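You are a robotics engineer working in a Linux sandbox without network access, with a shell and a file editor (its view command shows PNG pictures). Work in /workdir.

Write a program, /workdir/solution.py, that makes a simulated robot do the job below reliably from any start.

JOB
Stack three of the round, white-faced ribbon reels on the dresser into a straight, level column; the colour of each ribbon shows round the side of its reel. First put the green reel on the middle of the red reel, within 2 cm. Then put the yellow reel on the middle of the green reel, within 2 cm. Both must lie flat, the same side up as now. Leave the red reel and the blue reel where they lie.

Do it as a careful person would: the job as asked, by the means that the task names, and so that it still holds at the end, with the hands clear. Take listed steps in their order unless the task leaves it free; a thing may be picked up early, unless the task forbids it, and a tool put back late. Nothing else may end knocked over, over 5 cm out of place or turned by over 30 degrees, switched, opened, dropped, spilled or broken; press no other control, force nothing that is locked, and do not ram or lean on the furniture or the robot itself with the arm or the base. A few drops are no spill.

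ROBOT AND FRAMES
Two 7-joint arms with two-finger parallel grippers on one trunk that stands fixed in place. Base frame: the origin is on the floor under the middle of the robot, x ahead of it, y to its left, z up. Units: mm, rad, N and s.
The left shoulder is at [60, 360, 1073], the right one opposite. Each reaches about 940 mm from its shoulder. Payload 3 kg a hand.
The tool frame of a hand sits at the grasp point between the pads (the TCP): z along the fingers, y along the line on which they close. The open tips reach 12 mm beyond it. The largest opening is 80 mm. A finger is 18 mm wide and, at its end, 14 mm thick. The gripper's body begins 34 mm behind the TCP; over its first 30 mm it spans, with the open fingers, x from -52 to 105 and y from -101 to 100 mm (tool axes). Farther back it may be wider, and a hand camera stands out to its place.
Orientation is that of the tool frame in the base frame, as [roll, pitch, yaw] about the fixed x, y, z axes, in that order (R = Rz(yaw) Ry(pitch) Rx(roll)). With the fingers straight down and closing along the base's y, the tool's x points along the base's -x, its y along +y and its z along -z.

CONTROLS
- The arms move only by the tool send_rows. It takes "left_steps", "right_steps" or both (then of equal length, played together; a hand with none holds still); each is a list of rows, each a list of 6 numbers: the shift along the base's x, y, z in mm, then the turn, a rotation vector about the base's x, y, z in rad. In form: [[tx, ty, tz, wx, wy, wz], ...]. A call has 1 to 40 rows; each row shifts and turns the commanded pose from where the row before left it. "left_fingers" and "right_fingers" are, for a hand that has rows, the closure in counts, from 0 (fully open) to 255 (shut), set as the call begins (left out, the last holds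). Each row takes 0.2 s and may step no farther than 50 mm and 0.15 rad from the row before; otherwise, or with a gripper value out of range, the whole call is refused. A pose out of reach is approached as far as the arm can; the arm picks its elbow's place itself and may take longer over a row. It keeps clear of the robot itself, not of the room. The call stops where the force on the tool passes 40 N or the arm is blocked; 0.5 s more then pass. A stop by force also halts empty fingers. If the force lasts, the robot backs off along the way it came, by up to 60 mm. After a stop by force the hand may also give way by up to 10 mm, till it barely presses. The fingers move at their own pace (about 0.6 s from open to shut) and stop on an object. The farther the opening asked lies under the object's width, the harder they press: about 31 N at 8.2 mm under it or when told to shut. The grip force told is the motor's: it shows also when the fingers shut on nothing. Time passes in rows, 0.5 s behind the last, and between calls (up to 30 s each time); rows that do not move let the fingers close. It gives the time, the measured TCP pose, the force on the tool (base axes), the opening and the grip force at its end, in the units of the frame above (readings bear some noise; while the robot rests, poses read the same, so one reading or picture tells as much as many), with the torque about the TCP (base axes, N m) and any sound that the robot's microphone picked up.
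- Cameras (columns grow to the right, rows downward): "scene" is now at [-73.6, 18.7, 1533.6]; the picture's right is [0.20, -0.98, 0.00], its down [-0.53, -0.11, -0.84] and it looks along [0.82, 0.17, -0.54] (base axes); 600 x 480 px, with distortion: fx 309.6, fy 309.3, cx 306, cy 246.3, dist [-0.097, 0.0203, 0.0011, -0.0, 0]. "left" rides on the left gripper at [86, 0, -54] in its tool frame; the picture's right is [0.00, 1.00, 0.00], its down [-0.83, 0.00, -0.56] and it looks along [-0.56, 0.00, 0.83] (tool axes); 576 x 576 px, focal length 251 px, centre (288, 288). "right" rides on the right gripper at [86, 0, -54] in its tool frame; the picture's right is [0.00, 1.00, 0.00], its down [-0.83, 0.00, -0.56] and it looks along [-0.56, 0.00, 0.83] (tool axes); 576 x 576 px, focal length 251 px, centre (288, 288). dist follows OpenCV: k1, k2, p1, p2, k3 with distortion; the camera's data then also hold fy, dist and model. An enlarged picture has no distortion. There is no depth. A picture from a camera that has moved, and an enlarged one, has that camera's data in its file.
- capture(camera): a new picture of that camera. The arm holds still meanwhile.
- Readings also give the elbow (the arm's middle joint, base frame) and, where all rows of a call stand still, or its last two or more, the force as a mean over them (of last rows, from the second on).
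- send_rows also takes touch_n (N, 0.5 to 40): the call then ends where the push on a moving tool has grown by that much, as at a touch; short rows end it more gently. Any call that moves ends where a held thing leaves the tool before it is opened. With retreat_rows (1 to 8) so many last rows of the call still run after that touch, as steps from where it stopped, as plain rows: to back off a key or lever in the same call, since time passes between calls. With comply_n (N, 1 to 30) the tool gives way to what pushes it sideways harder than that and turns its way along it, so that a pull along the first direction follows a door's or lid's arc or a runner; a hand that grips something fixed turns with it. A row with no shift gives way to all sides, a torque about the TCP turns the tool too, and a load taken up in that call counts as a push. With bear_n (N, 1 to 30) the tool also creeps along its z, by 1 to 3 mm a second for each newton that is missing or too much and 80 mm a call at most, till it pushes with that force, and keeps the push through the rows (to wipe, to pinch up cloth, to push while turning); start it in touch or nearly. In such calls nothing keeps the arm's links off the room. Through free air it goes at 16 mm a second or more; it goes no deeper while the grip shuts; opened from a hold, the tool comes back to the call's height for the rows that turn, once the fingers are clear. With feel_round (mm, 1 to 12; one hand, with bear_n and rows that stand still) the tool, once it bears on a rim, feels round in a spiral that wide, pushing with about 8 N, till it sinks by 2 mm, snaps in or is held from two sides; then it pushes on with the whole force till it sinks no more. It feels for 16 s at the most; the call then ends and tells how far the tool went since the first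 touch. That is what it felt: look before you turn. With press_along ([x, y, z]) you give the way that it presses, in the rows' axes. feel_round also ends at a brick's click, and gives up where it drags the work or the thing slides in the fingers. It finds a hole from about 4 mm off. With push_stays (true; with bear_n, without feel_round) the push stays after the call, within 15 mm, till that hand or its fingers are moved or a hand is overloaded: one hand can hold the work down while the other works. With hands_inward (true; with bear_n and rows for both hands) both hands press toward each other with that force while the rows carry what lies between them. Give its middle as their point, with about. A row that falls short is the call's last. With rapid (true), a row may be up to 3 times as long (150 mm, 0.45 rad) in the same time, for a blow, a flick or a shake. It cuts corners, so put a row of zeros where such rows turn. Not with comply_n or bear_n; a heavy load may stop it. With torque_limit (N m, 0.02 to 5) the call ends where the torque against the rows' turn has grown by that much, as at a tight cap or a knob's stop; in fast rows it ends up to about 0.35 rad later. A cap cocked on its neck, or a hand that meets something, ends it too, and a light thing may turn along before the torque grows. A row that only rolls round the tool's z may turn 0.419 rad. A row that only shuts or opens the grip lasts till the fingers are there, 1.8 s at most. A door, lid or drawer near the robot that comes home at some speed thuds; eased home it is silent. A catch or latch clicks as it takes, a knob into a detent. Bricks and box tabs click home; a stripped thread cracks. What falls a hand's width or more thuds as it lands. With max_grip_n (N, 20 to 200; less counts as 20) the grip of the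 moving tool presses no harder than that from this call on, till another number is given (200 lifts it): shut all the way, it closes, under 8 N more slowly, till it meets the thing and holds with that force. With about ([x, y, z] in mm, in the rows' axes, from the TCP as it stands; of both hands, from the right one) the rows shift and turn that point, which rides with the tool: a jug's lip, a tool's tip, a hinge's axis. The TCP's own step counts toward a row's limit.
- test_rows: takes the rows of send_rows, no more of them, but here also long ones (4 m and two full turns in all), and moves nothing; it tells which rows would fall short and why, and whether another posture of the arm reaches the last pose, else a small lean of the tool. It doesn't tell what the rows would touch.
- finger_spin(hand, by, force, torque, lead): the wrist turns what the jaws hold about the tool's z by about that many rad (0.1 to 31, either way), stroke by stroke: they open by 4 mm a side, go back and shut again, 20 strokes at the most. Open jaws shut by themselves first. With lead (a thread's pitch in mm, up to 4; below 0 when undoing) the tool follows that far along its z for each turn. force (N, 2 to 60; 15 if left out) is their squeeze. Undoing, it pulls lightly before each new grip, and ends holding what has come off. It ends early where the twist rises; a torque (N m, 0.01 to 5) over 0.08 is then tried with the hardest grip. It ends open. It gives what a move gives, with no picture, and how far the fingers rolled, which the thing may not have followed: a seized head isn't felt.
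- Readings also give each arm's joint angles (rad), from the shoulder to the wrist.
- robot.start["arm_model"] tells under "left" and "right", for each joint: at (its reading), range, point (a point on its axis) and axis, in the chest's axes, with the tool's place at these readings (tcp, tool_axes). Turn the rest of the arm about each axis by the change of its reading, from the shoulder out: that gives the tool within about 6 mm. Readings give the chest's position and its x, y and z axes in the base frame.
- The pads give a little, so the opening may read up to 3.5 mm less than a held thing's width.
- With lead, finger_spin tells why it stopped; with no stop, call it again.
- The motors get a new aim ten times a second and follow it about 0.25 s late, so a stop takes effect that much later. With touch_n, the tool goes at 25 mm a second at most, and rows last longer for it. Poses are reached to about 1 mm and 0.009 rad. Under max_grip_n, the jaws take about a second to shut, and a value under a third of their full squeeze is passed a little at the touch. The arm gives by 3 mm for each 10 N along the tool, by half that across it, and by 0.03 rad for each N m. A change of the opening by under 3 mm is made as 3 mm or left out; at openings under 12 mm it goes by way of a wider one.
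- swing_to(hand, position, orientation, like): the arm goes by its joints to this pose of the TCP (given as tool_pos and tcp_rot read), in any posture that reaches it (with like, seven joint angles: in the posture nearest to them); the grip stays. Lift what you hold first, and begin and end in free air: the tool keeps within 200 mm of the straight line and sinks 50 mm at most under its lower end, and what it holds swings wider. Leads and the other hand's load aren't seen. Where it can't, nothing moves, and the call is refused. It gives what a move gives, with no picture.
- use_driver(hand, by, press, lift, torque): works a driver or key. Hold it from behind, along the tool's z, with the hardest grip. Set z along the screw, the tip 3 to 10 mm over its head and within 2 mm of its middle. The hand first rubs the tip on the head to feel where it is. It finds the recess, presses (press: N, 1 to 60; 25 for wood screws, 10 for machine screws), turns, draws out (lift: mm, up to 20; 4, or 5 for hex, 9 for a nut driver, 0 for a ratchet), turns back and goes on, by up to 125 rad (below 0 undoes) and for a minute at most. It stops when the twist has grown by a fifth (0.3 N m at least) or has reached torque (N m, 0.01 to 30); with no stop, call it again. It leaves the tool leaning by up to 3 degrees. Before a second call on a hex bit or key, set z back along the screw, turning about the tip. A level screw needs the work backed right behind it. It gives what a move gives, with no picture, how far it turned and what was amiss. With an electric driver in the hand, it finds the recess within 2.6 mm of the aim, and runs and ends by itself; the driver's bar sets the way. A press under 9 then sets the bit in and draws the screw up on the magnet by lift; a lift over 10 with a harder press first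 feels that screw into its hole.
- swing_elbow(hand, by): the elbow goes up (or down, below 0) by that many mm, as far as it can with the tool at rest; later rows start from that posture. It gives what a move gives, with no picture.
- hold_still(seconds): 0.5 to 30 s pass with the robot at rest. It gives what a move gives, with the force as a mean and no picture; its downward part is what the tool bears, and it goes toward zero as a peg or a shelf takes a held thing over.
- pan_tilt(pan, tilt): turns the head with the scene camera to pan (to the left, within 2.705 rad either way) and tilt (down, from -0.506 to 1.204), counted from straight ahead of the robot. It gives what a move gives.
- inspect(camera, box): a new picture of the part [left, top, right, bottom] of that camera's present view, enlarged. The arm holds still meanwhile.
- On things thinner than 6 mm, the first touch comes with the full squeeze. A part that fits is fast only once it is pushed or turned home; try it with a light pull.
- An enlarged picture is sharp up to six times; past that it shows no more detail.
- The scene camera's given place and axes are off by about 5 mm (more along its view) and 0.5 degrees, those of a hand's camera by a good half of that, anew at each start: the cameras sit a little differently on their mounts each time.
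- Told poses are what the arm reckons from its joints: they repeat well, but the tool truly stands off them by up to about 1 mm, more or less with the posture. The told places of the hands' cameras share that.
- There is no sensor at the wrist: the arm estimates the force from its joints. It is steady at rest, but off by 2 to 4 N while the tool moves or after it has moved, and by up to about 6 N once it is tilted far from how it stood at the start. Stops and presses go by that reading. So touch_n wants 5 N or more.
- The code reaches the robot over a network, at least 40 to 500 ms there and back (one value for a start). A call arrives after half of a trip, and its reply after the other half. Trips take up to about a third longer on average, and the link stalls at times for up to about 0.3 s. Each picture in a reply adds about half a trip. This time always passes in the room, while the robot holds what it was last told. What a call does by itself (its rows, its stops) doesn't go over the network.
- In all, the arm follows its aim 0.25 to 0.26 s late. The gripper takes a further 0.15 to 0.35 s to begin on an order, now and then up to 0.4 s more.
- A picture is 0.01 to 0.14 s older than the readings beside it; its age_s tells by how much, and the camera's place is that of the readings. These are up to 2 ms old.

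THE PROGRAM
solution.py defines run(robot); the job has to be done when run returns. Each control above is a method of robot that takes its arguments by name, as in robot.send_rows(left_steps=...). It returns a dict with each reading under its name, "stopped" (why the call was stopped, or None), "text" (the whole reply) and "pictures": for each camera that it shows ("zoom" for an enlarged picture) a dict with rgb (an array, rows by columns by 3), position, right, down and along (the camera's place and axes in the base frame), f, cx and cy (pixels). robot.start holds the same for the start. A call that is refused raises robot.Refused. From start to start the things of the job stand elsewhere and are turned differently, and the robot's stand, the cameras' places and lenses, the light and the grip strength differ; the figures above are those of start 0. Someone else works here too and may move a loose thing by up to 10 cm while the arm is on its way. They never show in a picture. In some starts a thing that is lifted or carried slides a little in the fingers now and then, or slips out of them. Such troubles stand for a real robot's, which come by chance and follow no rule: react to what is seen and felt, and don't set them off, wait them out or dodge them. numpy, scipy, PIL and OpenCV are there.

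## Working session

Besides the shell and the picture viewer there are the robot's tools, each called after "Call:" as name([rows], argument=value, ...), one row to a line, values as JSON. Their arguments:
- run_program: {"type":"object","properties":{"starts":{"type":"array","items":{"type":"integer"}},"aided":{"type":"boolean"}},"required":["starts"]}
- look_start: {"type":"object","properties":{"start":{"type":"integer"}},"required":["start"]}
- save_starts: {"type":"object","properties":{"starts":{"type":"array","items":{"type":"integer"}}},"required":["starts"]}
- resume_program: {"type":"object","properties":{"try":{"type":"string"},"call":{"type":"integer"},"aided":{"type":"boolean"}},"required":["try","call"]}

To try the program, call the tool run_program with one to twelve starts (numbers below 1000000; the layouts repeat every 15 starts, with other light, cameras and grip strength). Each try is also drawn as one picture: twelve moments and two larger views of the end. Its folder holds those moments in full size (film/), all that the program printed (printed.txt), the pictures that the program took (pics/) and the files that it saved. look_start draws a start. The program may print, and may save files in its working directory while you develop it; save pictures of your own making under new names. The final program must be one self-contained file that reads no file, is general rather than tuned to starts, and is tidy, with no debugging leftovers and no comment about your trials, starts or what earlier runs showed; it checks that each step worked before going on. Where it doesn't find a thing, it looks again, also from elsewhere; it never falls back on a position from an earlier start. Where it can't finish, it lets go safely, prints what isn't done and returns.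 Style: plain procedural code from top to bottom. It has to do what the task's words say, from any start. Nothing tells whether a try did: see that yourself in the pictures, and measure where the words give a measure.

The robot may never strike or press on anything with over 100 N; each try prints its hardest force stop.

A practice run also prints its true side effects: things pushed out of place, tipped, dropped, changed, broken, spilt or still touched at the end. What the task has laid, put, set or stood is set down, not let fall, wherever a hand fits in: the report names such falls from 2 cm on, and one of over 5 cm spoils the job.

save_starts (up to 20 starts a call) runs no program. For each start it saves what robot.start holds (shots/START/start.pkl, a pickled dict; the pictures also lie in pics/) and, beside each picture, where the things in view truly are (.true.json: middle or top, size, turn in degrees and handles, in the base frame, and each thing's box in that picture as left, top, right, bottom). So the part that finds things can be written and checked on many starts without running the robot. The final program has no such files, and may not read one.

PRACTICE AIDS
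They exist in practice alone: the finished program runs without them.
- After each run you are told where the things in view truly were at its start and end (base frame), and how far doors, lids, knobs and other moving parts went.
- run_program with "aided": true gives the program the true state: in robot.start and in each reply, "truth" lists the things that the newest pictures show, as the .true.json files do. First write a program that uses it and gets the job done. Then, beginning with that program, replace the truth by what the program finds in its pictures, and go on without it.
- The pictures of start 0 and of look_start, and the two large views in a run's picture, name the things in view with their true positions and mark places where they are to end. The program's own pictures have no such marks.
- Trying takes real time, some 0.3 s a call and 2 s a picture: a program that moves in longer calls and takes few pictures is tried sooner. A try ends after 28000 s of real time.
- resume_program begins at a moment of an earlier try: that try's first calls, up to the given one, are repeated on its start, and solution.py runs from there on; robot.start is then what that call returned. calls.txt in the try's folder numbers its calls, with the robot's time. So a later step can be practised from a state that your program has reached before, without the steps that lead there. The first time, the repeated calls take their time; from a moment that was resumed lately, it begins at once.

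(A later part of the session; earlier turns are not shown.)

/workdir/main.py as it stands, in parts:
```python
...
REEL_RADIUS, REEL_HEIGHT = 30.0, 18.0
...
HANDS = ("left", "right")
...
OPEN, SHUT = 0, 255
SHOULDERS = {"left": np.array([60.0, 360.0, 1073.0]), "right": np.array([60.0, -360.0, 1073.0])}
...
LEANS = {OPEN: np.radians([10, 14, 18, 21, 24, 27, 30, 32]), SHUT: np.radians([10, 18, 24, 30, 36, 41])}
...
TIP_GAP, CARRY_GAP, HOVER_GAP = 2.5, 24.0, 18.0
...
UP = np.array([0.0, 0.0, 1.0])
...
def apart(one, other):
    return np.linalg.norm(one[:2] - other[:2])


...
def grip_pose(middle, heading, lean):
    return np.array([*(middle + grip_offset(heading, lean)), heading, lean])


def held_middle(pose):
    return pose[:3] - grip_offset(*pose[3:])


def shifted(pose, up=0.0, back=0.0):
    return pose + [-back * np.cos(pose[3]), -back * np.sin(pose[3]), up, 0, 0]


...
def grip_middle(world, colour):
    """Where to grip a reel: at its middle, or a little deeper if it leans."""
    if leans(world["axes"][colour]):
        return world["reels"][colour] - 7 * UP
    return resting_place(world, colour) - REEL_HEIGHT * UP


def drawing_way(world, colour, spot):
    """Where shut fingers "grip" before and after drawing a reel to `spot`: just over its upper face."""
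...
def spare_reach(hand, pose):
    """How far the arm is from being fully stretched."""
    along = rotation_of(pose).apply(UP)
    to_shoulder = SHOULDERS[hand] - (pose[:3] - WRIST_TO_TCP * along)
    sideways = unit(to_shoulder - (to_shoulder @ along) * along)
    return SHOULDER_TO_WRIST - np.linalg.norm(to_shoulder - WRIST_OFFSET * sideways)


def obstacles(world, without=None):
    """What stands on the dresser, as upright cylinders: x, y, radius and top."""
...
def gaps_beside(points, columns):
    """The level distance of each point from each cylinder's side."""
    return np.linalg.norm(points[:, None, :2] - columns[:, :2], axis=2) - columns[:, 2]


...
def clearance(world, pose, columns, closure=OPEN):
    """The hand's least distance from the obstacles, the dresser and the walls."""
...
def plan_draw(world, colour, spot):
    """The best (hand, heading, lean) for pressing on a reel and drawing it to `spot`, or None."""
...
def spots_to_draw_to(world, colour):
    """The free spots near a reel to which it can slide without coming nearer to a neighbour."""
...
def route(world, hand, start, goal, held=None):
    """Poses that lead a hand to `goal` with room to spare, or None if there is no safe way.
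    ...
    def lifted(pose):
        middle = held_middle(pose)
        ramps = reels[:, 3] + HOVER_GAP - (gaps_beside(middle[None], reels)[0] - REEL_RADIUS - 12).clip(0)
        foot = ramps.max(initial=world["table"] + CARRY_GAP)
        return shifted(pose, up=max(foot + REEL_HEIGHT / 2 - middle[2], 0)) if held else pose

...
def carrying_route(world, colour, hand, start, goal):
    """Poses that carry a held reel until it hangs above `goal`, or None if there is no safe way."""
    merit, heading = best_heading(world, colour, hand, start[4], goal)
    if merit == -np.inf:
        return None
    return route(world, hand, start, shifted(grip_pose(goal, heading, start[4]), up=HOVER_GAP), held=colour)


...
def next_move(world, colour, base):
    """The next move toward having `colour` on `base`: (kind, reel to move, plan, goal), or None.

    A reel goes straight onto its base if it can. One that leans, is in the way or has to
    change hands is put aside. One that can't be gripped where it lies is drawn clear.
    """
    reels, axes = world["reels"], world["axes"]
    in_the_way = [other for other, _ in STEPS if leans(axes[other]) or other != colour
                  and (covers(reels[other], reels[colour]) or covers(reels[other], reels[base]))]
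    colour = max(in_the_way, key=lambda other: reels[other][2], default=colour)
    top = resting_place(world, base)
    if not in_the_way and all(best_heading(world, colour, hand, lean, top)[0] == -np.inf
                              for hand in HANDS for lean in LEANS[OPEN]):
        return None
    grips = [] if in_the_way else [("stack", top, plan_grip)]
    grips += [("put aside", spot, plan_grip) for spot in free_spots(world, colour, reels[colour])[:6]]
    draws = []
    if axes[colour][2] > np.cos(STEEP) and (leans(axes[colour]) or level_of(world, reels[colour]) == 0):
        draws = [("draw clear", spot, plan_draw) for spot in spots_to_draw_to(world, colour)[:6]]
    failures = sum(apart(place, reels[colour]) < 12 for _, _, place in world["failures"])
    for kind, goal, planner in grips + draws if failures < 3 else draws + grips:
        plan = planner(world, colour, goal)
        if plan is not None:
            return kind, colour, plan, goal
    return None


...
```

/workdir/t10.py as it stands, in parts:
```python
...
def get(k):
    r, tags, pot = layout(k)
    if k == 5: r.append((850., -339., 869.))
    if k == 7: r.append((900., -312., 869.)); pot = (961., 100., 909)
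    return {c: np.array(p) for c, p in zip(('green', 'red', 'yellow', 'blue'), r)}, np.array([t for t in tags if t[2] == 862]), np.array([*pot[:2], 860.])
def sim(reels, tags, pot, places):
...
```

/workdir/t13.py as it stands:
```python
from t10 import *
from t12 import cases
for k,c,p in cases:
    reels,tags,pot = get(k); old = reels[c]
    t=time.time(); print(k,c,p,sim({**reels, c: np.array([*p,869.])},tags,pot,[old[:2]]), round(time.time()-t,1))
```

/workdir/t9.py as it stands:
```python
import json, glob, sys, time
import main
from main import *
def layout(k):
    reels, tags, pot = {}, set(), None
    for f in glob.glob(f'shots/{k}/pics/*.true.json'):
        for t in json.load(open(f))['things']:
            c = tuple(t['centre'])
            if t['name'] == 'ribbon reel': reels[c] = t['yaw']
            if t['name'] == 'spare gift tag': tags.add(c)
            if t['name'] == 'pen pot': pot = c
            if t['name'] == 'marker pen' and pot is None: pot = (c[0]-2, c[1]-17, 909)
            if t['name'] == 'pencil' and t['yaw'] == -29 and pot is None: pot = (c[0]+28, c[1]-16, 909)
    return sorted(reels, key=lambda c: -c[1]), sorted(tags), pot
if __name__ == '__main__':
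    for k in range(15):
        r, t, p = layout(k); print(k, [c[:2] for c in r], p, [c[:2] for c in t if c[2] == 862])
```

```bash
cd /workdir && cut -c1-250 runs/020_start5/trace.txt | sed -n 1,26p; echo ......; grep -n -B12 -A8 "held thing" runs/020_start9/trace.txt | cut -c1-250; echo ....; grep -B8 -A5 "held thing" runs/008_start13/trace.txt | cut -c1-250
```

```text
2 3.5 left 7 [19.6, 68.8, 40.3] {} -> [560.4, 230.5, 1110.0] F [3.0, -0.6, 0.8] w 80.0 0.0 elb [51.9, 363.0, 1399.0] None []
2 3.5 right 7 [32.0, -23.5, -30.6] {} -> [530.0, -339.9, 1109.5] F [1.1, 0.7, 0.3] w 80.0 0.1 elb [1.9, -377.1, 1393.9] None []
4 inspect scene [([667.0, 105.0, 869.0], 0), ([807.0, -59.0, 869.0], 0), ([864.0, -217.0, 869.0], 0), ([850.0, -339.0, 869.0], 0)]
   # look_over_dresser ({'red': [811.1, -59.8, 867.0], 'yellow': [866.5, -218.8, 866.6], 'green': [671.9, 105.8, 865.4], 'blue': [852.5, -341.5, 866.5]}, 'tilt', {}, 'errors', {'red': 4.1, 'yellow': 5.5, 'green': 4.6, 'blue': 5.9})
   # next_move ('stack', 'green', 'left', [-22.6, 24.0], [811.1, -59.8, 884.5], 'pot', [920.0, 100.0, 857.5], 'table', 857.5)
12 10.1 left 2 [12.0, -14.8, -21.9] {} -> [572.1, 214.6, 1088.4] F [2.9, -0.9, -0.9] w 80.0 0.0 elb [73.0, 355.9, 1399.1] None []
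13 11.3 left 2 [24.0, -29.6, -43.8] {} -> [596.0, 185.4, 1045.1] F [1.3, 2.1, 0.1] w 80.0 0.0 elb [119.2, 340.0, 1394.0] None []
14 12.8 left 4 [48.1, -59.2, -87.7] {} -> [644.5, 126.6, 957.0] F [0.6, 0.4, -0.4] w 80.0 0.1 elb [209.8, 303.9, 1358.1] None []
15 14.1 left 1 [12.0, -14.8, -21.9] {} -> [656.3, 111.0, 935.2] F [2.4, -0.8, -0.2] w 80.0 0.1 elb [231.1, 295.1, 1343.1] None []
17 inspect left [([667.0, 105.0, 869.0], 0), ([807.0, -59.0, 869.0], 0), ([864.0, -217.0, 869.0], 0)]
   # look_closely {'green': [665.9, 105.3, 866.4]}
18 16.8 left 5 [8.1, -5.0, -34.6] {} -> [664.1, 106.0, 900.4] F [3.3, 1.5, -1.7] w 80.0 0.1 elb [252.8, 285.0, 1325.1] None []
19 19.9 left 24 [0.0, 0.0, -42.3] {'touch_n': 6} -> [664.1, 106.1, 874.8] F [3.0, -0.7, 2.6] w 80.0 0.1 elb [265.7, 280.1, 1314.0] stopped in row 12 (left hand): the force on the tool changed by as much as was asked; the commanded pose now lies on th
20 20.9 left 1 [0.3, -0.1, 2.5] {} -> [664.2, 106.2, 877.0] F [1.7, 0.1, 1.2] w 80.0 0.1 elb [265.0, 281.0, 1314.0] None []
21 24.1 left 6 [0.0, 0.0, 0.0] {'left_fingers': 255, 'max_grip_n': 22} -> [664.5, 106.2, 877.9] F [1.3, -0.7, -1.2] w 58.7 20.4 elb [264.2, 279.1, 1315.0] None []
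22 25.4 left 3 [-0.1, -0.2, 17.4] {} -> [664.2, 106.1, 894.2] F [3.2, 1.0, -1.5] w 58.7 20.3 elb [255.9, 283.1, 1322.9] None []
23 27.6 left 7 [44.6, -78.4, 19.1] {} -> [708.9, 26.9, 914.1] F [0.6, 2.6, -1.5] w 58.9 0.1 elb [280.1, 257.1, 1292.0] None []
24 28.4 left 4 [29.8, -52.3, 0.0] {} -> [710.8, 23.7, 914.0] F [2.8, 0.5, -0.5] w 44.4 0.1 elb [281.1, 256.0, 1289.0] stopped in row 1 (left hand): the held thing left the tool; the commanded pose is now the measured one []
25 29.8 left 3 [0.0, 0.0, 31.2] {} -> [710.5, 23.7, 945.3] F [2.3, 2.2, -1.3] w 9.3 0.0 elb [269.9, 260.9, 1302.0] None []
26 32.6 left 6 [0.0, 0.0, 0.0] {'left_fingers': 0, 'max_grip_n': 22} -> [710.5, 23.7, 945.2] F [2.4, 2.2, -1.3] w 79.8 0.0 elb [269.9, 260.9, 1302.0] None []
27 35.2 left 9 [-100.3, 137.5, 109.9] {} -> [611.1, 161.0, 1054.3] F [3.7, 0.2, -0.7] w 79.8 0.1 elb [132.0, 333.9, 1391.0] None []
28 36.8 left 4 [-50.2, 68.8, 54.9] {} -> [560.3, 229.7, 1108.8] F [2.2, -0.9, -0.1] w 79.8 0.0 elb [51.9, 365.8, 1399.0] None []
30 inspect scene [([706.0, 15.0, 869.0], 0), ([807.0, -59.0, 869.0], 0), ([864.0, -217.0, 869.0], 0), ([850.0, -339.0, 869.0], 0)]
   # look_over_dresser ({'red': [811.4, -60.2, 866.8], 'yellow': [866.2, -219.3, 866.5], 'green': [709.2, 14.7, 865.7], 'blue': [852.5, -341.6, 866.1]}, 'tilt', {}, 'errors', {'red': 4.1, 'yellow': 5.6, 'green': 3.8, 'blue': 5.9})
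   # next_move ('stack', 'green', 'right', [30.0, 18.0], [811.4, -60.2, 887.2], 'pot', [916.0, 96.0, 860.2], 'table', 860.2)
38 43.7 left 2 [-47.0, 9.6, 36.0] {} -> [513.6, 239.8, 1144.6] F [4.7, 0.6, 1.1] w 79.8 0.1 elb [-5.0, 381.8, 1392.1] None []
......
31-46 inspect scene [([748.0, -23.0, 887.0], 0), ([749.0, -24.0, 869.0], 0), ([870.0, -121.0, 869.0], 0), ([850.0, -253.0, 869.0], 0)]
32-   # look_over_dresser ({'red': [749.8, -22.3, 868.0], 'yellow': [871.9, -119.9, 867.0], 'green': [748.4, -21.4, 886.4], 'blue': [853.9, -254.2, 864.9]}, 'tilt', {}, 'errors', {'red': 3.9, 'yellow': 4.5, 'green': 3.8, 'blue': 5.5})
33-   # next_move ('stack', 'yellow', 'right', [16.5, 18.0], [748.4, -21.4, 906.4], 'pot', [912.0, 156.0, 861.4], 'table', 861.4)
34-54 52.9 left 3 [-70.5, 14.6, 54.0] {} -> [489.1, 244.8, 1163.3] F [0.4, 0.3, 1.4] w 79.5 0.0 elb [-40.1, 364.9, 1384.0] None []
35-55 54.0 left 2 [-47.0, 9.7, 36.0] {} -> [442.5, 254.2, 1199.3] F [-0.2, -0.4, 2.0] w 79.5 0.1 elb [-91.0, 375.1, 1362.2] None []
36-56 58.8 right 17 [325.8, 215.6, -171.1] {} -> [856.1, -125.4, 938.8] F [-0.2, -1.2, 0.4] w 80.1 0.1 elb [347.0, -271.1, 1201.1] None []
37-   # look_closely {'yellow': [866.8, -121.8, 870.4]}
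38-59 61.6 right 5 [9.5, 3.2, -34.7] {} -> [866.0, -121.4, 903.4] F [-1.2, -2.2, 0.6] w 80.1 0.0 elb [358.0, -267.9, 1168.8] None []
39-60 66.0 right 24 [0.0, 0.0, -41.8] {'touch_n': 6} -> [865.9, -121.0, 874.7] F [0.6, -1.0, 0.9] w 80.1 0.1 elb [362.0, -267.1, 1155.2] stopped in row 19 (right hand): the force on the tool changed by as much as was asked; the commanded pose now lie
40-61 66.9 right 1 [-0.3, -1.2, 2.5] {} -> [865.7, -122.0, 876.4] F [0.4, -0.6, -0.4] w 80.1 0.1 elb [362.0, -267.0, 1157.0] None []
41-62 69.8 right 6 [0.0, 0.0, 0.0] {'right_fingers': 255, 'max_grip_n': 22} -> [865.7, -121.8, 876.4] F [0.4, -0.8, -0.3] w 58.5 20.0 elb [362.0, -267.0, 1157.0] None []
42-63 71.2 right 4 [-0.1, -0.4, 18.8] {} -> [866.0, -122.4, 895.7] F [0.1, -0.8, -0.7] w 58.5 19.8 elb [359.0, -268.0, 1166.9] None []
43:64 73.6 right 11 [-118.7, 100.5, 35.5] {} -> [813.9, -79.6, 926.0] F [0.2, -1.6, 0.9] w 33.9 0.1 elb [328.8, -258.1, 1229.0] stopped in row 6 (right hand): the held thing left the tool; the commanded pose is now the measured one []
44-65 74.7 right 2 [0.0, 0.0, 20.0] {} -> [813.7, -79.4, 945.9] F [0.4, -0.8, -0.5] w 9.6 0.1 elb [323.9, -259.9, 1236.0] None []
45-66 77.3 right 6 [0.0, 0.0, 0.0] {'right_fingers': 0, 'max_grip_n': 22} -> [813.8, -79.4, 946.1] F [0.6, -0.7, -0.4] w 80.1 0.1 elb [323.9, -259.9, 1236.0] None []
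46-67 81.0 right 15 [-283.8, -260.6, 163.9] {} -> [529.8, -339.6, 1109.2] F [1.2, -0.2, -0.8] w 80.1 0.0 elb [1.1, -376.9, 1393.9] None []
47-68 82.8 left 5 [117.3, -24.5, -89.4] {} -> [559.8, 229.9, 1109.5] F [-0.4, -1.1, 2.1] w 79.5 0.1 elb [47.8, 351.1, 1398.9] None []
48-68 82.8 right 5 [0.2, -0.4, 0.8] {} -> [529.9, -340.4, 1110.9] F [0.1, -0.9, -0.1] w 80.1 0.0 elb [1.2, -377.9, 1394.1] None []
49-70 inspect scene [([748.0, -23.0, 887.0], 0), ([749.0, -24.0, 869.0], 0), ([850.0, -103.0, 869.0], 0), ([850.0, -253.0, 869.0], 0)]
50-   # look_over_dresser ({'red': [749.4, -22.6, 868.3], 'yellow': [852.3, -101.5, 867.2], 'green': [748.3, -21.8, 886.4], 'blue': [854.1, -254.5, 864.8]}, 'tilt', {}, 'errors', {'red': 3.9, 'yellow': 4.3, 'green': 3.8, 'blue': 5.5})
51-   # next_move ('stack', 'yellow', 'right', [10.1, 18.0], [748.3, -21.8, 905.5], 'pot', [916.0, 152.0, 860.5], 'table', 860.5)
....
51 70.1 right 17 [365.1, 77.3, -216.9] {} -> [854.7, -302.6, 931.4] F [0.4, 1.1, -2.4] w 79.9 0.1 elb [347.9, -320.0, 1221.9] None []
53 inspect right [([651.0, 79.0, 887.0], 0), ([650.0, 79.0, 869.0], 0), ([862.0, -293.0, 869.0], 0), ([850.0, -378.0, 869.0], 0)]
   # look_closely {'yellow': [860.8, -292.0, 866.4]}
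54 72.7 right 4 [5.2, 9.8, -27.8] {} -> [859.9, -293.3, 904.4] F [-0.5, 1.0, -2.1] w 79.9 0.1 elb [356.0, -317.0, 1203.0] None []
55 76.7 right 25 [0.0, 0.0, -43.3] {'touch_n': 6} -> [860.1, -292.9, 875.0] F [-0.4, 2.5, 1.9] w 79.9 0.0 elb [362.0, -312.8, 1189.1] stopped in row 16 (right hand): the force on the tool changed by as much as was asked; the commanded pose now lies o
56 77.7 right 1 [-0.2, 0.1, 2.5] {} -> [859.8, -292.9, 876.7] F [-0.4, 1.6, -1.2] w 79.9 0.0 elb [360.1, -312.0, 1192.1] None []
57 80.2 right 6 [0.0, 0.0, 0.0] {'right_fingers': 255, 'max_grip_n': 22} -> [859.8, -292.8, 876.9] F [-0.3, 1.6, -1.0] w 58.9 24.2 elb [360.1, -312.0, 1192.1] None []
58 81.9 right 4 [0.1, -0.0, 18.6] {} -> [859.7, -293.0, 895.9] F [2.4, -0.2, -2.6] w 58.9 24.3 elb [357.9, -314.2, 1200.1] None []
59 85.8 right 29 [-206.6, 374.5, 35.6] {} -> [752.3, -98.1, 914.7] F [-0.7, 0.8, -1.1] w 17.3 0.0 elb [283.1, -232.9, 1274.0] stopped in row 16 (right hand): the held thing left the tool; the commanded pose is now the measured one []
60 87.3 right 3 [0.0, 0.0, 31.1] {} -> [751.8, -97.5, 946.0] F [1.2, -0.1, -2.5] w 0.0 19.4 elb [275.0, -236.9, 1285.9] None []
61 90.1 right 6 [0.0, 0.0, 0.0] {'right_fingers': 0, 'max_grip_n': 22} -> [752.0, -98.0, 946.1] F [0.2, -0.4, -1.9] w 79.9 0.0 elb [275.1, -238.1, 1285.8] None []
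62 94.4 right 17 [-262.0, -282.0, 203.9] {} -> [488.8, -379.6, 1149.5] F [0.0, 0.7, -1.6] w 79.9 0.0 elb [-65.9, -443.9, 1362.0] None []
64 inspect scene [([651.0, 79.0, 887.0], 0), ([650.0, 79.0, 869.0], 0), ([775.0, -135.0, 869.0], 0)]
   # look_over_dresser ({'red': [653.4, 82.4, 867.7], 'yellow': [778.1, -131.0, 865.9], 'green': [653.8, 82.5, 885.9], 'blue': [855.1, -377.0, 864.1]}, 'tilt', {}, 'pot', array([912.        , 100.        , 860.90616886]), 'table', np.float64(860.8061
```

```bash
cd /workdir && python3 - <<'EOF'
s = open('main.py').read()
def rep(a, b):
    global s
    assert s.count(a) == 1, (s.count(a), a)
    s = s.replace(a, b)
rep('''    return route(world, hand, start, shifted(grip_pose(goal, heading, start[4]), up=HOVER_GAP), held=colour)
''', '''    on_dresser = np.array([*goal[:2], world["table"] + REEL_HEIGHT / 2])
    return route(world, hand, start, grip_pose(on_dresser, heading, start[4]), held=colour)
''')
open('main.py', 'w').write(s)
EOF
cat > t14.py <<'EOF'
from t10 import *
np.set_printoptions(precision=0, suppress=True, linewidth=200)
for k in (0, 6, 13, 14):
    reels, tags, pot = get(k); sim(reels, tags, pot, [])
    reels['green'] = reels['red'] + 18 * UP
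    w = {'table': 860., 'reels': reels, 'axes': {c: UP for c in reels}, 'pot': pot, 'places': [m[:2] for m in reels.values()] + [pot[:2]], 'pictures': [0], 'failures': []}
    kind, c, (hand, heading, lean), goal = next_move(w, 'yellow', 'green')
    P = carrying_route(w, c, hand, shifted(grip_pose(grip_middle(w, c), heading, lean), up=18), goal)
    print(k, hand, [(round(apart(held_middle(p), goal)), round(held_middle(p)[2] - 869)) for p in P])
EOF
python3 t14.py; python3 t13.py; export OMP_NUM_THREADS=1 OPENBLAS_NUM_THREADS=1
(timeout 500 python3 t10.py 5 20 yellow > o1.txt &  timeout 500 python3 t10.py 6 20 green > o2.txt; wait); grep -v plain o1.txt; cat o2.txt
```

```text
0 right [(188, 48), (182, 48), (178, 48), (175, 48), (173, 48), (172, 48), (156, 46), (141, 45), (125, 43), (109, 41), (94, 40), (78, 48), (63, 54), (47, 54), (31, 54), (16, 54), (0, 54), (0, 54), (0, 54)]
6 left [(196, 78), (189, 78), (183, 78), (178, 78), (174, 78), (172, 78), (171, 78), (155, 76), (140, 75), (124, 73), (109, 71), (93, 70), (78, 68), (62, 67), (47, 65), (31, 63), (16, 62), (0, 60), (0, 54), (0, 54), (0, 54), (0, 54)]
13 right [(428, 33), (421, 33), (414, 33), (408, 33), (402, 33), (396, 33), (391, 33), (387, 33), (383, 33), (380, 33), (377, 33), (375, 33), (373, 33), (372, 33), (372, 33), (357, 32), (341, 32), (326, 31), (310, 30), (294, 29), (279, 28), (263, 28), (248, 27), (232, 26), (217, 26), (201, 25), (186, 24), (170, 24), (155, 24), (139, 24), (124, 24), (108, 24), (93, 33), (77, 49), (62, 54), (46, 54), (31, 54), (15, 54), (0, 54), (0, 54)]
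14 left [(257, 78), (254, 78), (251, 78), (250, 78), (248, 78), (248, 78), (233, 77), (217, 76), (202, 75), (186, 74), (171, 72), (155, 71), (140, 70), (124, 69), (109, 68), (93, 67), (78, 66), (62, 64), (47, 63), (31, 62), (16, 61), (0, 60), (0, 54), (0, 54), (0, 54), (0, 54)]
0 yellow (901, 21) (['sgL', 'dyR', 'syL'], True) 0.7
6 yellow (910, 51) (['sgL', 'dyL', 'syL'], True) 0.6
6 yellow (901, 21) (['sgL', 'dyR', 'syL'], True) 0.6
7 yellow (972, -259) (['sgL', 'dyR', 'syR'], True) 0.7
7 yellow (970, -167) (['sgL', 'dyR', 'syR'], True) 0.5
10 yellow (921, -33) (['sgL', 'dyR', 'syL'], True) 0.6
10 yellow (896, 22) (['sgL', 'dyR', 'syL'], True) 0.7
12 yellow (911, -15) (['sgL', 'dyL', 'syL'], True) 0.7
12 yellow (894, 24) (['sgL', 'dyR', 'syR'], True) 0.7
9 green (896, 68) (['dgL', 'sgL', 'syR'], True) 0.7
7 red (904, -1) ([], False) 0.0
    0 yellow [923.   4.] FAIL ['sgL']
    0 yellow [929. -21.] FAIL ['sgL']
    6 yellow [931.  -4.] FAIL ['sgL']
    7 yellow [ 975. -181.] FAIL ['sgL']
    7 yellow [ 979. -152.] FAIL ['sgL']
    9 yellow [921. -44.] FAIL ['sgL']
    12 yellow [913.   0.] FAIL ['sgL']
    12 yellow [925. -40.] FAIL ['sgL']
    12 yellow [928. -68.] FAIL ['sgL']
    12 yellow [912. -49.] FAIL ['sgL']
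[(('yellow', False, 1), 10), (('yellow', True, 2), 272), (('yellow', True, 3), 18)]
0 plain (['sgL', 'syR'], True) 0.4
1 plain (['sgL', 'syR'], True) 0.6
2 plain (['sgL', 'syR'], True) 0.6
3 plain (['sgL', 'syR'], True) 0.5
4 plain (['sgL', 'syR'], True) 0.4
5 plain (['sgL', 'syR'], True) 0.5
6 plain (['sgL', 'syL'], True) 0.4
7 plain (['sgL', 'syR'], True) 0.4
8 plain (['sgL', 'syR'], True) 0.4
9 plain (['sgL', 'syR'], True) 0.5
10 plain (['sgL', 'syR'], True) 0.4
11 plain (['sgL', 'syR'], True) 0.5
12 plain (['sgL', 'syR'], True) 0.4
13 plain (['sgL', 'syR'], True) 0.6
14 plain (['sgL', 'syL'], True) 0.5
[(('green', True, 2), 300)]
```

```bash
cd /workdir && python3 - <<'EOF'
s = open('main.py').read()
def rep(a, b):
    global s
    assert s.count(a) == 1, (s.count(a), a)
    s = s.replace(a, b)
rep('''(gaps_beside(middle[None], reels)[0] - REEL_RADIUS - 12).clip(0)''', '''(gaps_beside(middle[None], reels)[0] - 2 * REEL_RADIUS).clip(0)''')
open('main.py', 'w').write(s)
EOF
sed -i 's/for k in (0, 6, 13, 14)/for k in range(15)/; s/print(k, hand, .*/print(k, hand, round(np.degrees(lean)), [round(held_middle(p)[2] - 869) for p in P])/' t14.py; python3 t14.py
cat > t15.py <<'EOF'
from t10 import *
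for k,c,p in [(12,'yellow',(912,-49)),(12,'yellow',(913,0)),(9,'yellow',(921,-44)),(0,'yellow',(929,-21)),(7,'yellow',(975,-181))]:
    reels,tags,pot = get(k); sim(reels,tags,pot,[])
    places=[m[:2] for m in reels.values()]+[pot[:2],np.array(p)]
    reels[c]=np.array([*p,869.]); reels['green']=reels['red']+18*UP
    w = {'table': 860., 'reels': reels, 'axes': {c: UP for c in reels}, 'pot': pot, 'places': places, 'pictures': [0], 'failures': []}
    S=spots_to_draw_to(w,c)
    print(k,p,len(S),[(s[:2].tolist(), plan_draw(w,c,s) is not None) for s in S[:6]], 'any', sum(plan_draw(w,c,s) is not None for s in S))
    m=drawing_way(w,c,S[0])[0]
    for hand in HANDS:
        out=np.arctan2(m[1]-SHOULDERS[hand][1], m[0]-60)
        print('  ',hand,[(round(np.degrees(l)), round(spare_reach(hand,grip_pose(m,out,l))), round(clearance(w,grip_pose(m,out,l),obstacles(w,c),SHUT))) for l in LEANS[SHUT][2:]])
EOF
python3 t15.py
```

```text
0 right 27 [24, 24, 24, 24, 24, 35, 50, 54, 54, 54, 54, 54, 54]
1 right 18 [24, 24, 24, 24, 24, 24, 24, 24, 24, 24, 27, 42, 54, 54, 54, 54, 54, 54, 54]
2 right 18 [24, 24, 25, 40, 54, 54, 54, 54, 54, 54, 54]
3 right 18 [24, 24, 24, 24, 24, 24, 24, 24, 24, 24, 24, 34, 50, 54, 54, 54, 54, 54, 54]
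4 right 18 [27, 24, 24, 24, 33, 47, 54, 54, 54, 54, 54, 54, 54]
5 right 18 [24, 24, 24, 24, 32, 46, 54, 54, 54, 54, 54, 54, 54]
6 left 21 [24, 24, 24, 24, 24, 24, 24, 24, 24, 24, 35, 51, 54, 54, 54, 54, 54, 54, 54]
7 right 24 [31, 24, 24, 24, 24, 24, 24, 33, 49, 54, 54, 54, 54, 54, 54]
8 right 18 [24, 24, 24, 24, 24, 24, 24, 24, 24, 35, 51, 54, 54, 54, 54, 54, 54]
9 right 18 [24, 24, 24, 35, 51, 54, 54, 54, 54, 54, 54]
10 right 32 [24, 24, 24, 24, 24, 24, 24, 24, 24, 37, 52, 54, 54, 54, 54, 54, 54]
11 right 18 [24, 25, 38, 51, 54, 54, 54, 54, 54, 54, 54]
12 right 21 [24, 26, 39, 52, 54, 54, 54, 54, 54, 54, 54]
13 right 18 [36, 28, 24, 24, 24, 24, 24, 24, 24, 24, 24, 24, 24, 24, 24, 24, 24, 24, 24, 24, 24, 37, 52, 54, 54, 54, 54, 54, 54]
14 left 27 [24, 24, 24, 24, 24, 24, 24, 24, 24, 24, 24, 24, 24, 24, 35, 51, 54, 54, 54, 54, 54, 54, 54]
12 (912, -49) 56 [([825.0, 0.0], False), ([840.0, 0.0], False), ([840.0, -15.0], False), ([840.0, -30.0], False), ([855.0, 0.0], False), ([855.0, -15.0], False)] any 23
   left [(24, -44, 27), (30, -29, 17), (36, -17, 14), (41, -9, 9)]
   right [(24, -12, 31), (30, 3, 24), (36, 15, 18), (41, 23, 9)]
12 (913, 0) 43 [([825.0, 0.0], False), ([840.0, 0.0], False), ([855.0, 0.0], False), ([825.0, 15.0], False), ([870.0, 0.0], False), ([840.0, -15.0], False)] any 14
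   left [(24, -26, 0), (30, -11, 0), (36, 1, 0), (41, 9, 0)]
   right [(24, -26, 21), (30, -11, 7), (36, 1, 0), (41, 9, 0)]
9 (921, -44) 64 [([840.0, 0.0], False), ([840.0, -15.0], False), ([855.0, 0.0], False), ([840.0, -30.0], False), ([855.0, -15.0], False), ([855.0, -30.0], False)] any 33
   left [(24, -50, 20), (30, -35, 14), (36, -23, 10), (41, -15, 9)]
   right [(24, -22, 31), (30, -7, 23), (36, 5, 18), (41, 13, 9)]
0 (929, -21) 31 [([825.0, 0.0], False), ([840.0, 0.0], False), ([825.0, -15.0], False), ([855.0, 0.0], False), ([840.0, -15.0], False), ([870.0, 0.0], False)] any 8
   left [(24, -48, 0), (30, -33, 0), (36, -21, 0), (41, -13, 0)]
   right [(24, -34, 0), (30, -19, 0), (36, -7, 0), (41, 1, 2)]
7 (975, -181) 62 [([885.0, -120.0], False), ([885.0, -135.0], False), ([870.0, -150.0], False), ([900.0, -105.0], False), ([900.0, -120.0], False), ([885.0, -150.0], False)] any 16
   left [(24, -162, 42), (30, -147, 30), (36, -135, 18), (41, -126, 9)]
   right [(24, -36, 42), (30, -21, 30), (36, -9, 18), (41, -1, 9)]
```

```bash
cd /workdir && sed -i 's/spots_to_draw_to(world, colour)\[:6\]\]/spots_to_draw_to(world, colour)]/' main.py && export OMP_NUM_THREADS=1 OPENBLAS_NUM_THREADS=1
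(timeout 550 python3 t10.py 5 20 yellow > o1.txt &  timeout 550 python3 t10.py 7 12 green,red > o2.txt; wait); grep -v plain o1.txt; grep -v plain o2.txt
```

```text
    0 yellow [923.   4.] FAIL ['sgL']
    0 yellow [929. -21.] FAIL ['sgL']
    6 yellow [931.  -4.] FAIL ['sgL']
    7 yellow [ 979. -152.] FAIL ['sgL']
[(('yellow', False, 1), 4), (('yellow', True, 2), 272), (('yellow', True, 3), 24)]
[(('green', True, 2), 178), (('green', True, 3), 2), (('red', True, 2), 176), (('red', True, 3), 4)]
```

```bash
cd /workdir && sed -n 335,600p main.py
```

```text
    return found


# ---------------------------------------------------------------- planning

def box_points(boxes, spacing):
    """Points spread over the faces of boxes."""
    points = []
    for box in boxes:
        ticks = [np.linspace(a, b, int(abs(b - a) / spacing) + 2) for a, b in box]
        points += [p for p in itertools.product(*ticks) if any(v in ends for v, ends in zip(p, box))]
    return np.array(points)


FINGER_POINTS = {closure: box_points(boxes, 8.0) for closure, boxes in FINGER_BOXES.items()}
BODY_POINTS = box_points(BODY_BOXES, 14.0)


def rotation_of(pose):
    return Rotation.from_euler("ZY", [pose[3], -pose[4]]) * FINGERS_DOWN


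def grip_offset(heading, lean):
    """From a reel's middle to the TCP that holds it with the finger tips just above its foot."""
    tips_below_tcp = 12 * np.cos(lean) + 9 * np.sin(lean)
    return ring(-4 * np.sin(lean), np.array(heading)) + (tips_below_tcp + TIP_GAP - REEL_HEIGHT / 2) * UP


def grip_pose(middle, heading, lean):
    return np.array([*(middle + grip_offset(heading, lean)), heading, lean])


def held_middle(pose):
    return pose[:3] - grip_offset(*pose[3:])


def shifted(pose, up=0.0, back=0.0):
    return pose + [-back * np.cos(pose[3]), -back * np.sin(pose[3]), up, 0, 0]


def resting_place(world, base):
    """The middle of a reel that lies on the reel `base`."""
    middle = world["reels"][base]
    return np.array([*middle[:2], world["table"] + (level_of(world, middle) + 1.5) * REEL_HEIGHT])


def grip_middle(world, colour):
    """Where to grip a reel: at its middle, or a little deeper if it leans."""
    if leans(world["axes"][colour]):
        return world["reels"][colour] - 7 * UP
    return resting_place(world, colour) - REEL_HEIGHT * UP


def drawing_way(world, colour, spot):
    """Where shut fingers "grip" before and after drawing a reel to `spot`: just over its upper face."""
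    middle, axis = world["reels"][colour], world["axes"][colour]
    way = (spot - middle) * (1 - UP)
    if leans(axis):
        start = middle + REEL_HEIGHT / 2 * (axis + UP)
    else:
        start = resting_place(world, colour) + 0.55 * REEL_RADIUS * unit(way)
    return start, np.array([*(start + way)[:2], spot[2] + REEL_HEIGHT])


def spare_reach(hand, pose):
    """How far the arm is from being fully stretched."""
    along = rotation_of(pose).apply(UP)
    to_shoulder = SHOULDERS[hand] - (pose[:3] - WRIST_TO_TCP * along)
    sideways = unit(to_shoulder - (to_shoulder @ along) * along)
    return SHOULDER_TO_WRIST - np.linalg.norm(to_shoulder - WRIST_OFFSET * sideways)


def obstacles(world, without=None):
    """What stands on the dresser, as upright cylinders: x, y, radius and top."""
    columns = []
    for colour, middle in world["reels"].items():
        axis = world["axes"][colour]
        top = world["table"] + (level_of(world, middle) + 1) * REEL_HEIGHT
        if leans(axis):
            top = middle[2] + REEL_HEIGHT / 2 * axis[2] + REEL_RADIUS * np.linalg.norm(axis[:2])
        if colour != without:
            columns.append((*middle[:2], REEL_RADIUS, top))
    if world["pot"] is not None:
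        columns.append((*world["pot"][:2], PENS_RADIUS, world["table"] + PENS_HEIGHT))
    return np.array(columns)


def gaps_beside(points, columns):
    """The level distance of each point from each cylinder's side."""
    return np.linalg.norm(points[:, None, :2] - columns[:, :2], axis=2) - columns[:, 2]


def gap_to(points, columns):
    """The least distance of points from cylinders."""
    above = points[:, None, 2] - columns[:, 3]
    return np.hypot(gaps_beside(points, columns).clip(0), above.clip(0)).min(initial=np.inf)


def clearance(world, pose, columns, closure=OPEN):
    """The hand's least distance from the obstacles, the dresser and the walls."""
    rotation = rotation_of(pose)
    body = pose[:3] + rotation.apply(BODY_POINTS)
    hand = np.vstack([body, pose[:3] + rotation.apply(FINGER_POINTS[closure])])
    back_wall = max(place[0] for place in world["places"]) + WALL_MARGIN
    return min(gap_to(hand, columns), back_wall - hand[:, 0].max(), ZONE_Y[1] + WALL_MARGIN - hand[:, 1].max(),
               body[:, 2].min() - world["table"] - FLAT_THINGS_HEIGHT)


def best_heading(world, colour, hand, lean, middle, axis=UP, closure=OPEN):
    """The best (merit, heading) for holding a reel at `middle`; the merit is -inf if none is safe."""
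    columns = obstacles(world, without=colour)
    beside = columns[gaps_beside(middle[None], columns)[0] > 0]
    outward = np.arctan2(middle[1] - SHOULDERS[hand][1], middle[0] - SHOULDERS[hand][0])
    best = (-np.inf, outward)
    for turn in np.radians(np.arange(-80, 81, 8)):
        pose = grip_pose(middle, outward + turn, lean)
        reach = spare_reach(hand, pose)
        askew = abs(axis @ ring(1.0, pose[3] + np.pi / 2))
        room = clearance(world, pose, columns, closure) if reach > 3 and askew < 0.22 else 0
        if room > 3:
            view = gap_to(middle - np.array([[30], [50]]) * ring(1.0, pose[3]), beside)
            merit = min(room, 18) + 0.5 * min(reach, 24) + 0.2 * min(view, 25) - 5 * abs(turn) - 40 * askew
            best = max(best, (merit, pose[3]))
    return best


def ways_to_hold(world, colour, middles, axis, closure):
    """Each safe (hand, heading, lean) at the first of the middles that also serves the others, best first.

    A hand that is far off or keeps failing with this reel is chosen less readily.
    """
    options = []
    for hand, lean in itertools.product(HANDS, LEANS[closure]):
        merit, heading = best_heading(world, colour, hand, lean, middles[0], axis, closure)
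        if merit > -np.inf:
            merit = min([merit] + [best_heading(world, colour, hand, lean, middle)[0] for middle in middles[1:]])
            failures = sum(failure[:2] == (hand, colour) for failure in world["failures"])
            merit -= 6 * abs(lean - 0.3) + 0.01 * abs(middles[0][1] - SHOULDERS[hand][1]) + 10 * max(failures - 1, 0)
            options.append((merit, hand, heading, lean))
    return [option[1:] for option in sorted(options, reverse=True) if option[0] > -np.inf]


def plan_grip(world, colour, goal):
    """The best (hand, heading, lean) for gripping a reel and carrying it to `goal`, or None."""
    start = grip_middle(world, colour)
    for hand, heading, lean in ways_to_hold(world, colour, [start, goal], world["axes"][colour], OPEN):
        lifted = shifted(grip_pose(start, heading, lean), up=HOVER_GAP)
        if carrying_route(world, colour, hand, lifted, goal) is not None:
            return hand, heading, lean
    return None


def plan_draw(world, colour, spot):
    """The best (hand, heading, lean) for pressing on a reel and drawing it to `spot`, or None."""
    way = np.linspace(*drawing_way(world, colour, spot), 8)
    columns = obstacles(world, without=colour)
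    for hand, heading, lean in ways_to_hold(world, colour, way[:1], UP, SHUT):
        poses = [grip_pose(middle, heading, lean) for middle in way]
        if all(min(spare_reach(hand, pose), clearance(world, pose, columns, SHUT)) > 3 for pose in poses):
            return hand, heading, lean
    return None


def free_spots(world, colour, origin):
    """Middles for a reel on bare parts of the dresser: near `origin` and in both arms' reach first.

    The dresser's top is known to extend between the places where things have stood.
    """
    known_top = cv2.convexHull(np.float32(world["places"]))
    patch = np.vstack([ring(radius, np.linspace(0, 2 * np.pi, 16, endpoint=False)) for radius in (15, 30, 42)])
    columns = obstacles(world, without=colour)
    spots = []
    for spot in zone_grid(15.0, world["table"]):
        if cv2.pointPolygonTest(known_top, spot[:2].tolist(), True) > -8 and gap_to(spot[None], columns) > 60:
            saturation = np.concatenate([hsv_at(picture, spot + patch)[:, 1] for picture in world["pictures"]])
            if np.sum(saturation > 0.25) < 0.1 * np.isfinite(saturation).sum():
                spots.append(spot + REEL_HEIGHT / 2 * UP)

    def effort(spot):
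        stretch = max(apart(spot, shoulder) for shoulder in SHOULDERS.values()) - EASY_REACH
        return apart(spot, origin) + 1.5 * max(stretch, 0)

    return sorted(spots, key=effort)


def spots_to_draw_to(world, colour):
    """The free spots near a reel to which it can slide without coming nearer to a neighbour."""
    middle = world["reels"][colour]
    columns = obstacles(world, without=colour)
    least_gaps = np.minimum(gaps_beside(middle[None], columns) - 1, REEL_RADIUS + 8)
    return [spot for spot in free_spots(world, colour, middle) if 25 < apart(spot, middle) < 110
            and (gaps_beside(np.linspace(middle, spot, 12), columns) >= least_gaps).all()]


def ways_between(world, start, goal):
    """Corners of ways from `start` to `goal`: the straight one first, then wider and higher detours."""
    front = min(place[0] for place in world["places"])
    for up, back in sorted(itertools.product((0, 15, 30, 60), (0, 30, 60, 100, 150)), key=lambda o: 4 * o[0] + o[1]):
        raised = shifted(start, up)
        half_way = shifted((start + goal) / 2, up)
        half_way[0] -= np.clip(half_way[0] - front, 0, back)
        yield [raised, half_way, goal]
        lane = max(min(start[0], goal[0]) - back, front)
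        yield [raised, *(np.array([min(lane, end[0]), *shifted(end, up)[1:]]) for end in (start, goal)), goal]


def route(world, hand, start, goal, held=None):
    """Poses that lead a hand to `goal` with room to spare, or None if there is no safe way.

    A held reel is kept low over the dresser, and rises where it passes over other reels.
    """
    columns = obstacles(world, without=held)
    reels = columns[columns[:, 2] == REEL_RADIUS]
    rim = ring(REEL_RADIUS, np.linspace(0, 2 * np.pi, 20)) - REEL_HEIGHT / 2 * UP

    def lifted(pose):
        middle = held_middle(pose)
        ramps = reels[:, 3] + HOVER_GAP - (gaps_beside(middle[None], reels)[0] - 2 * REEL_RADIUS).clip(0)
        foot = ramps.max(initial=world["table"] + CARRY_GAP)
        return shifted(pose, up=max(foot + REEL_HEIGHT / 2 - middle[2], 0)) if held else pose

    def room(pose):
        return min(clearance(world, pose, columns), spare_reach(hand, pose) + 15,
                   gap_to(held_middle(pose) + rim, columns) if held else np.inf)

    room_at_ends = min(room(lifted(start)), room(lifted(goal)))
    best, best_room = None, min(4, room_at_ends - 1)
    for corners in ways_between(world, start, goal):
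        poses = [lifted(pose) for pose in poses_along(corners, 16.0 if held else 30.0)]
        least = min(room(pose) for pose in poses_along(poses, 16.0))
        if least > best_room:
            best, best_room = poses, least
        if best_room >= min(15, room_at_ends - 1) and best is not None:
            break
    return best


def carrying_route(world, colour, hand, start, goal):
    """Poses that carry a held reel until it hangs above `goal`, or None if there is no safe way."""
    merit, heading = best_heading(world, colour, hand, start[4], goal)
    if merit == -np.inf:
        return None
    on_dresser = np.array([*goal[:2], world["table"] + REEL_HEIGHT / 2])
    return route(world, hand, start, grip_pose(on_dresser, heading, start[4]), held=colour)


def poses_along(corners, step):
    """Poses on the straight lines between corners, no farther than `step` and 0.09 rad apart."""
    poses = [corners[0]]
    for start, end in zip(corners, corners[1:]):
        needed = max(np.linalg.norm((end - start)[:3]) / step, np.linalg.norm((end - start)[3:]) / 0.09)
        poses += list(np.linspace(start, end, int(needed) + 2)[1:])
    return poses


# ---------------------------------------------------------------- moving

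def rotation_now(world, hand):
    return Rotation.from_euler("xyz", world["reading"][hand + "_tcp_rot"])


def pose_of(world, hand):
    _, closing, along = rotation_now(world, hand).as_matrix().T
    heading = np.arctan2(-closing[0], closing[1])
    lean = np.arctan2(along @ ring(1.0, heading), -along[2])
    return np.array([*world["reading"][hand + "_tool_pos"], heading, lean])
```

```bash
cd /workdir && cp main.py solution.py && python3 -c "import solution" && awk 'length > 120' solution.py | wc -l; python3 -m pyflakes solution.py 2>&1 | head; wc -l solution.py
```

```text
0
python3.13: No module named pyflakes
893 solution.py
```

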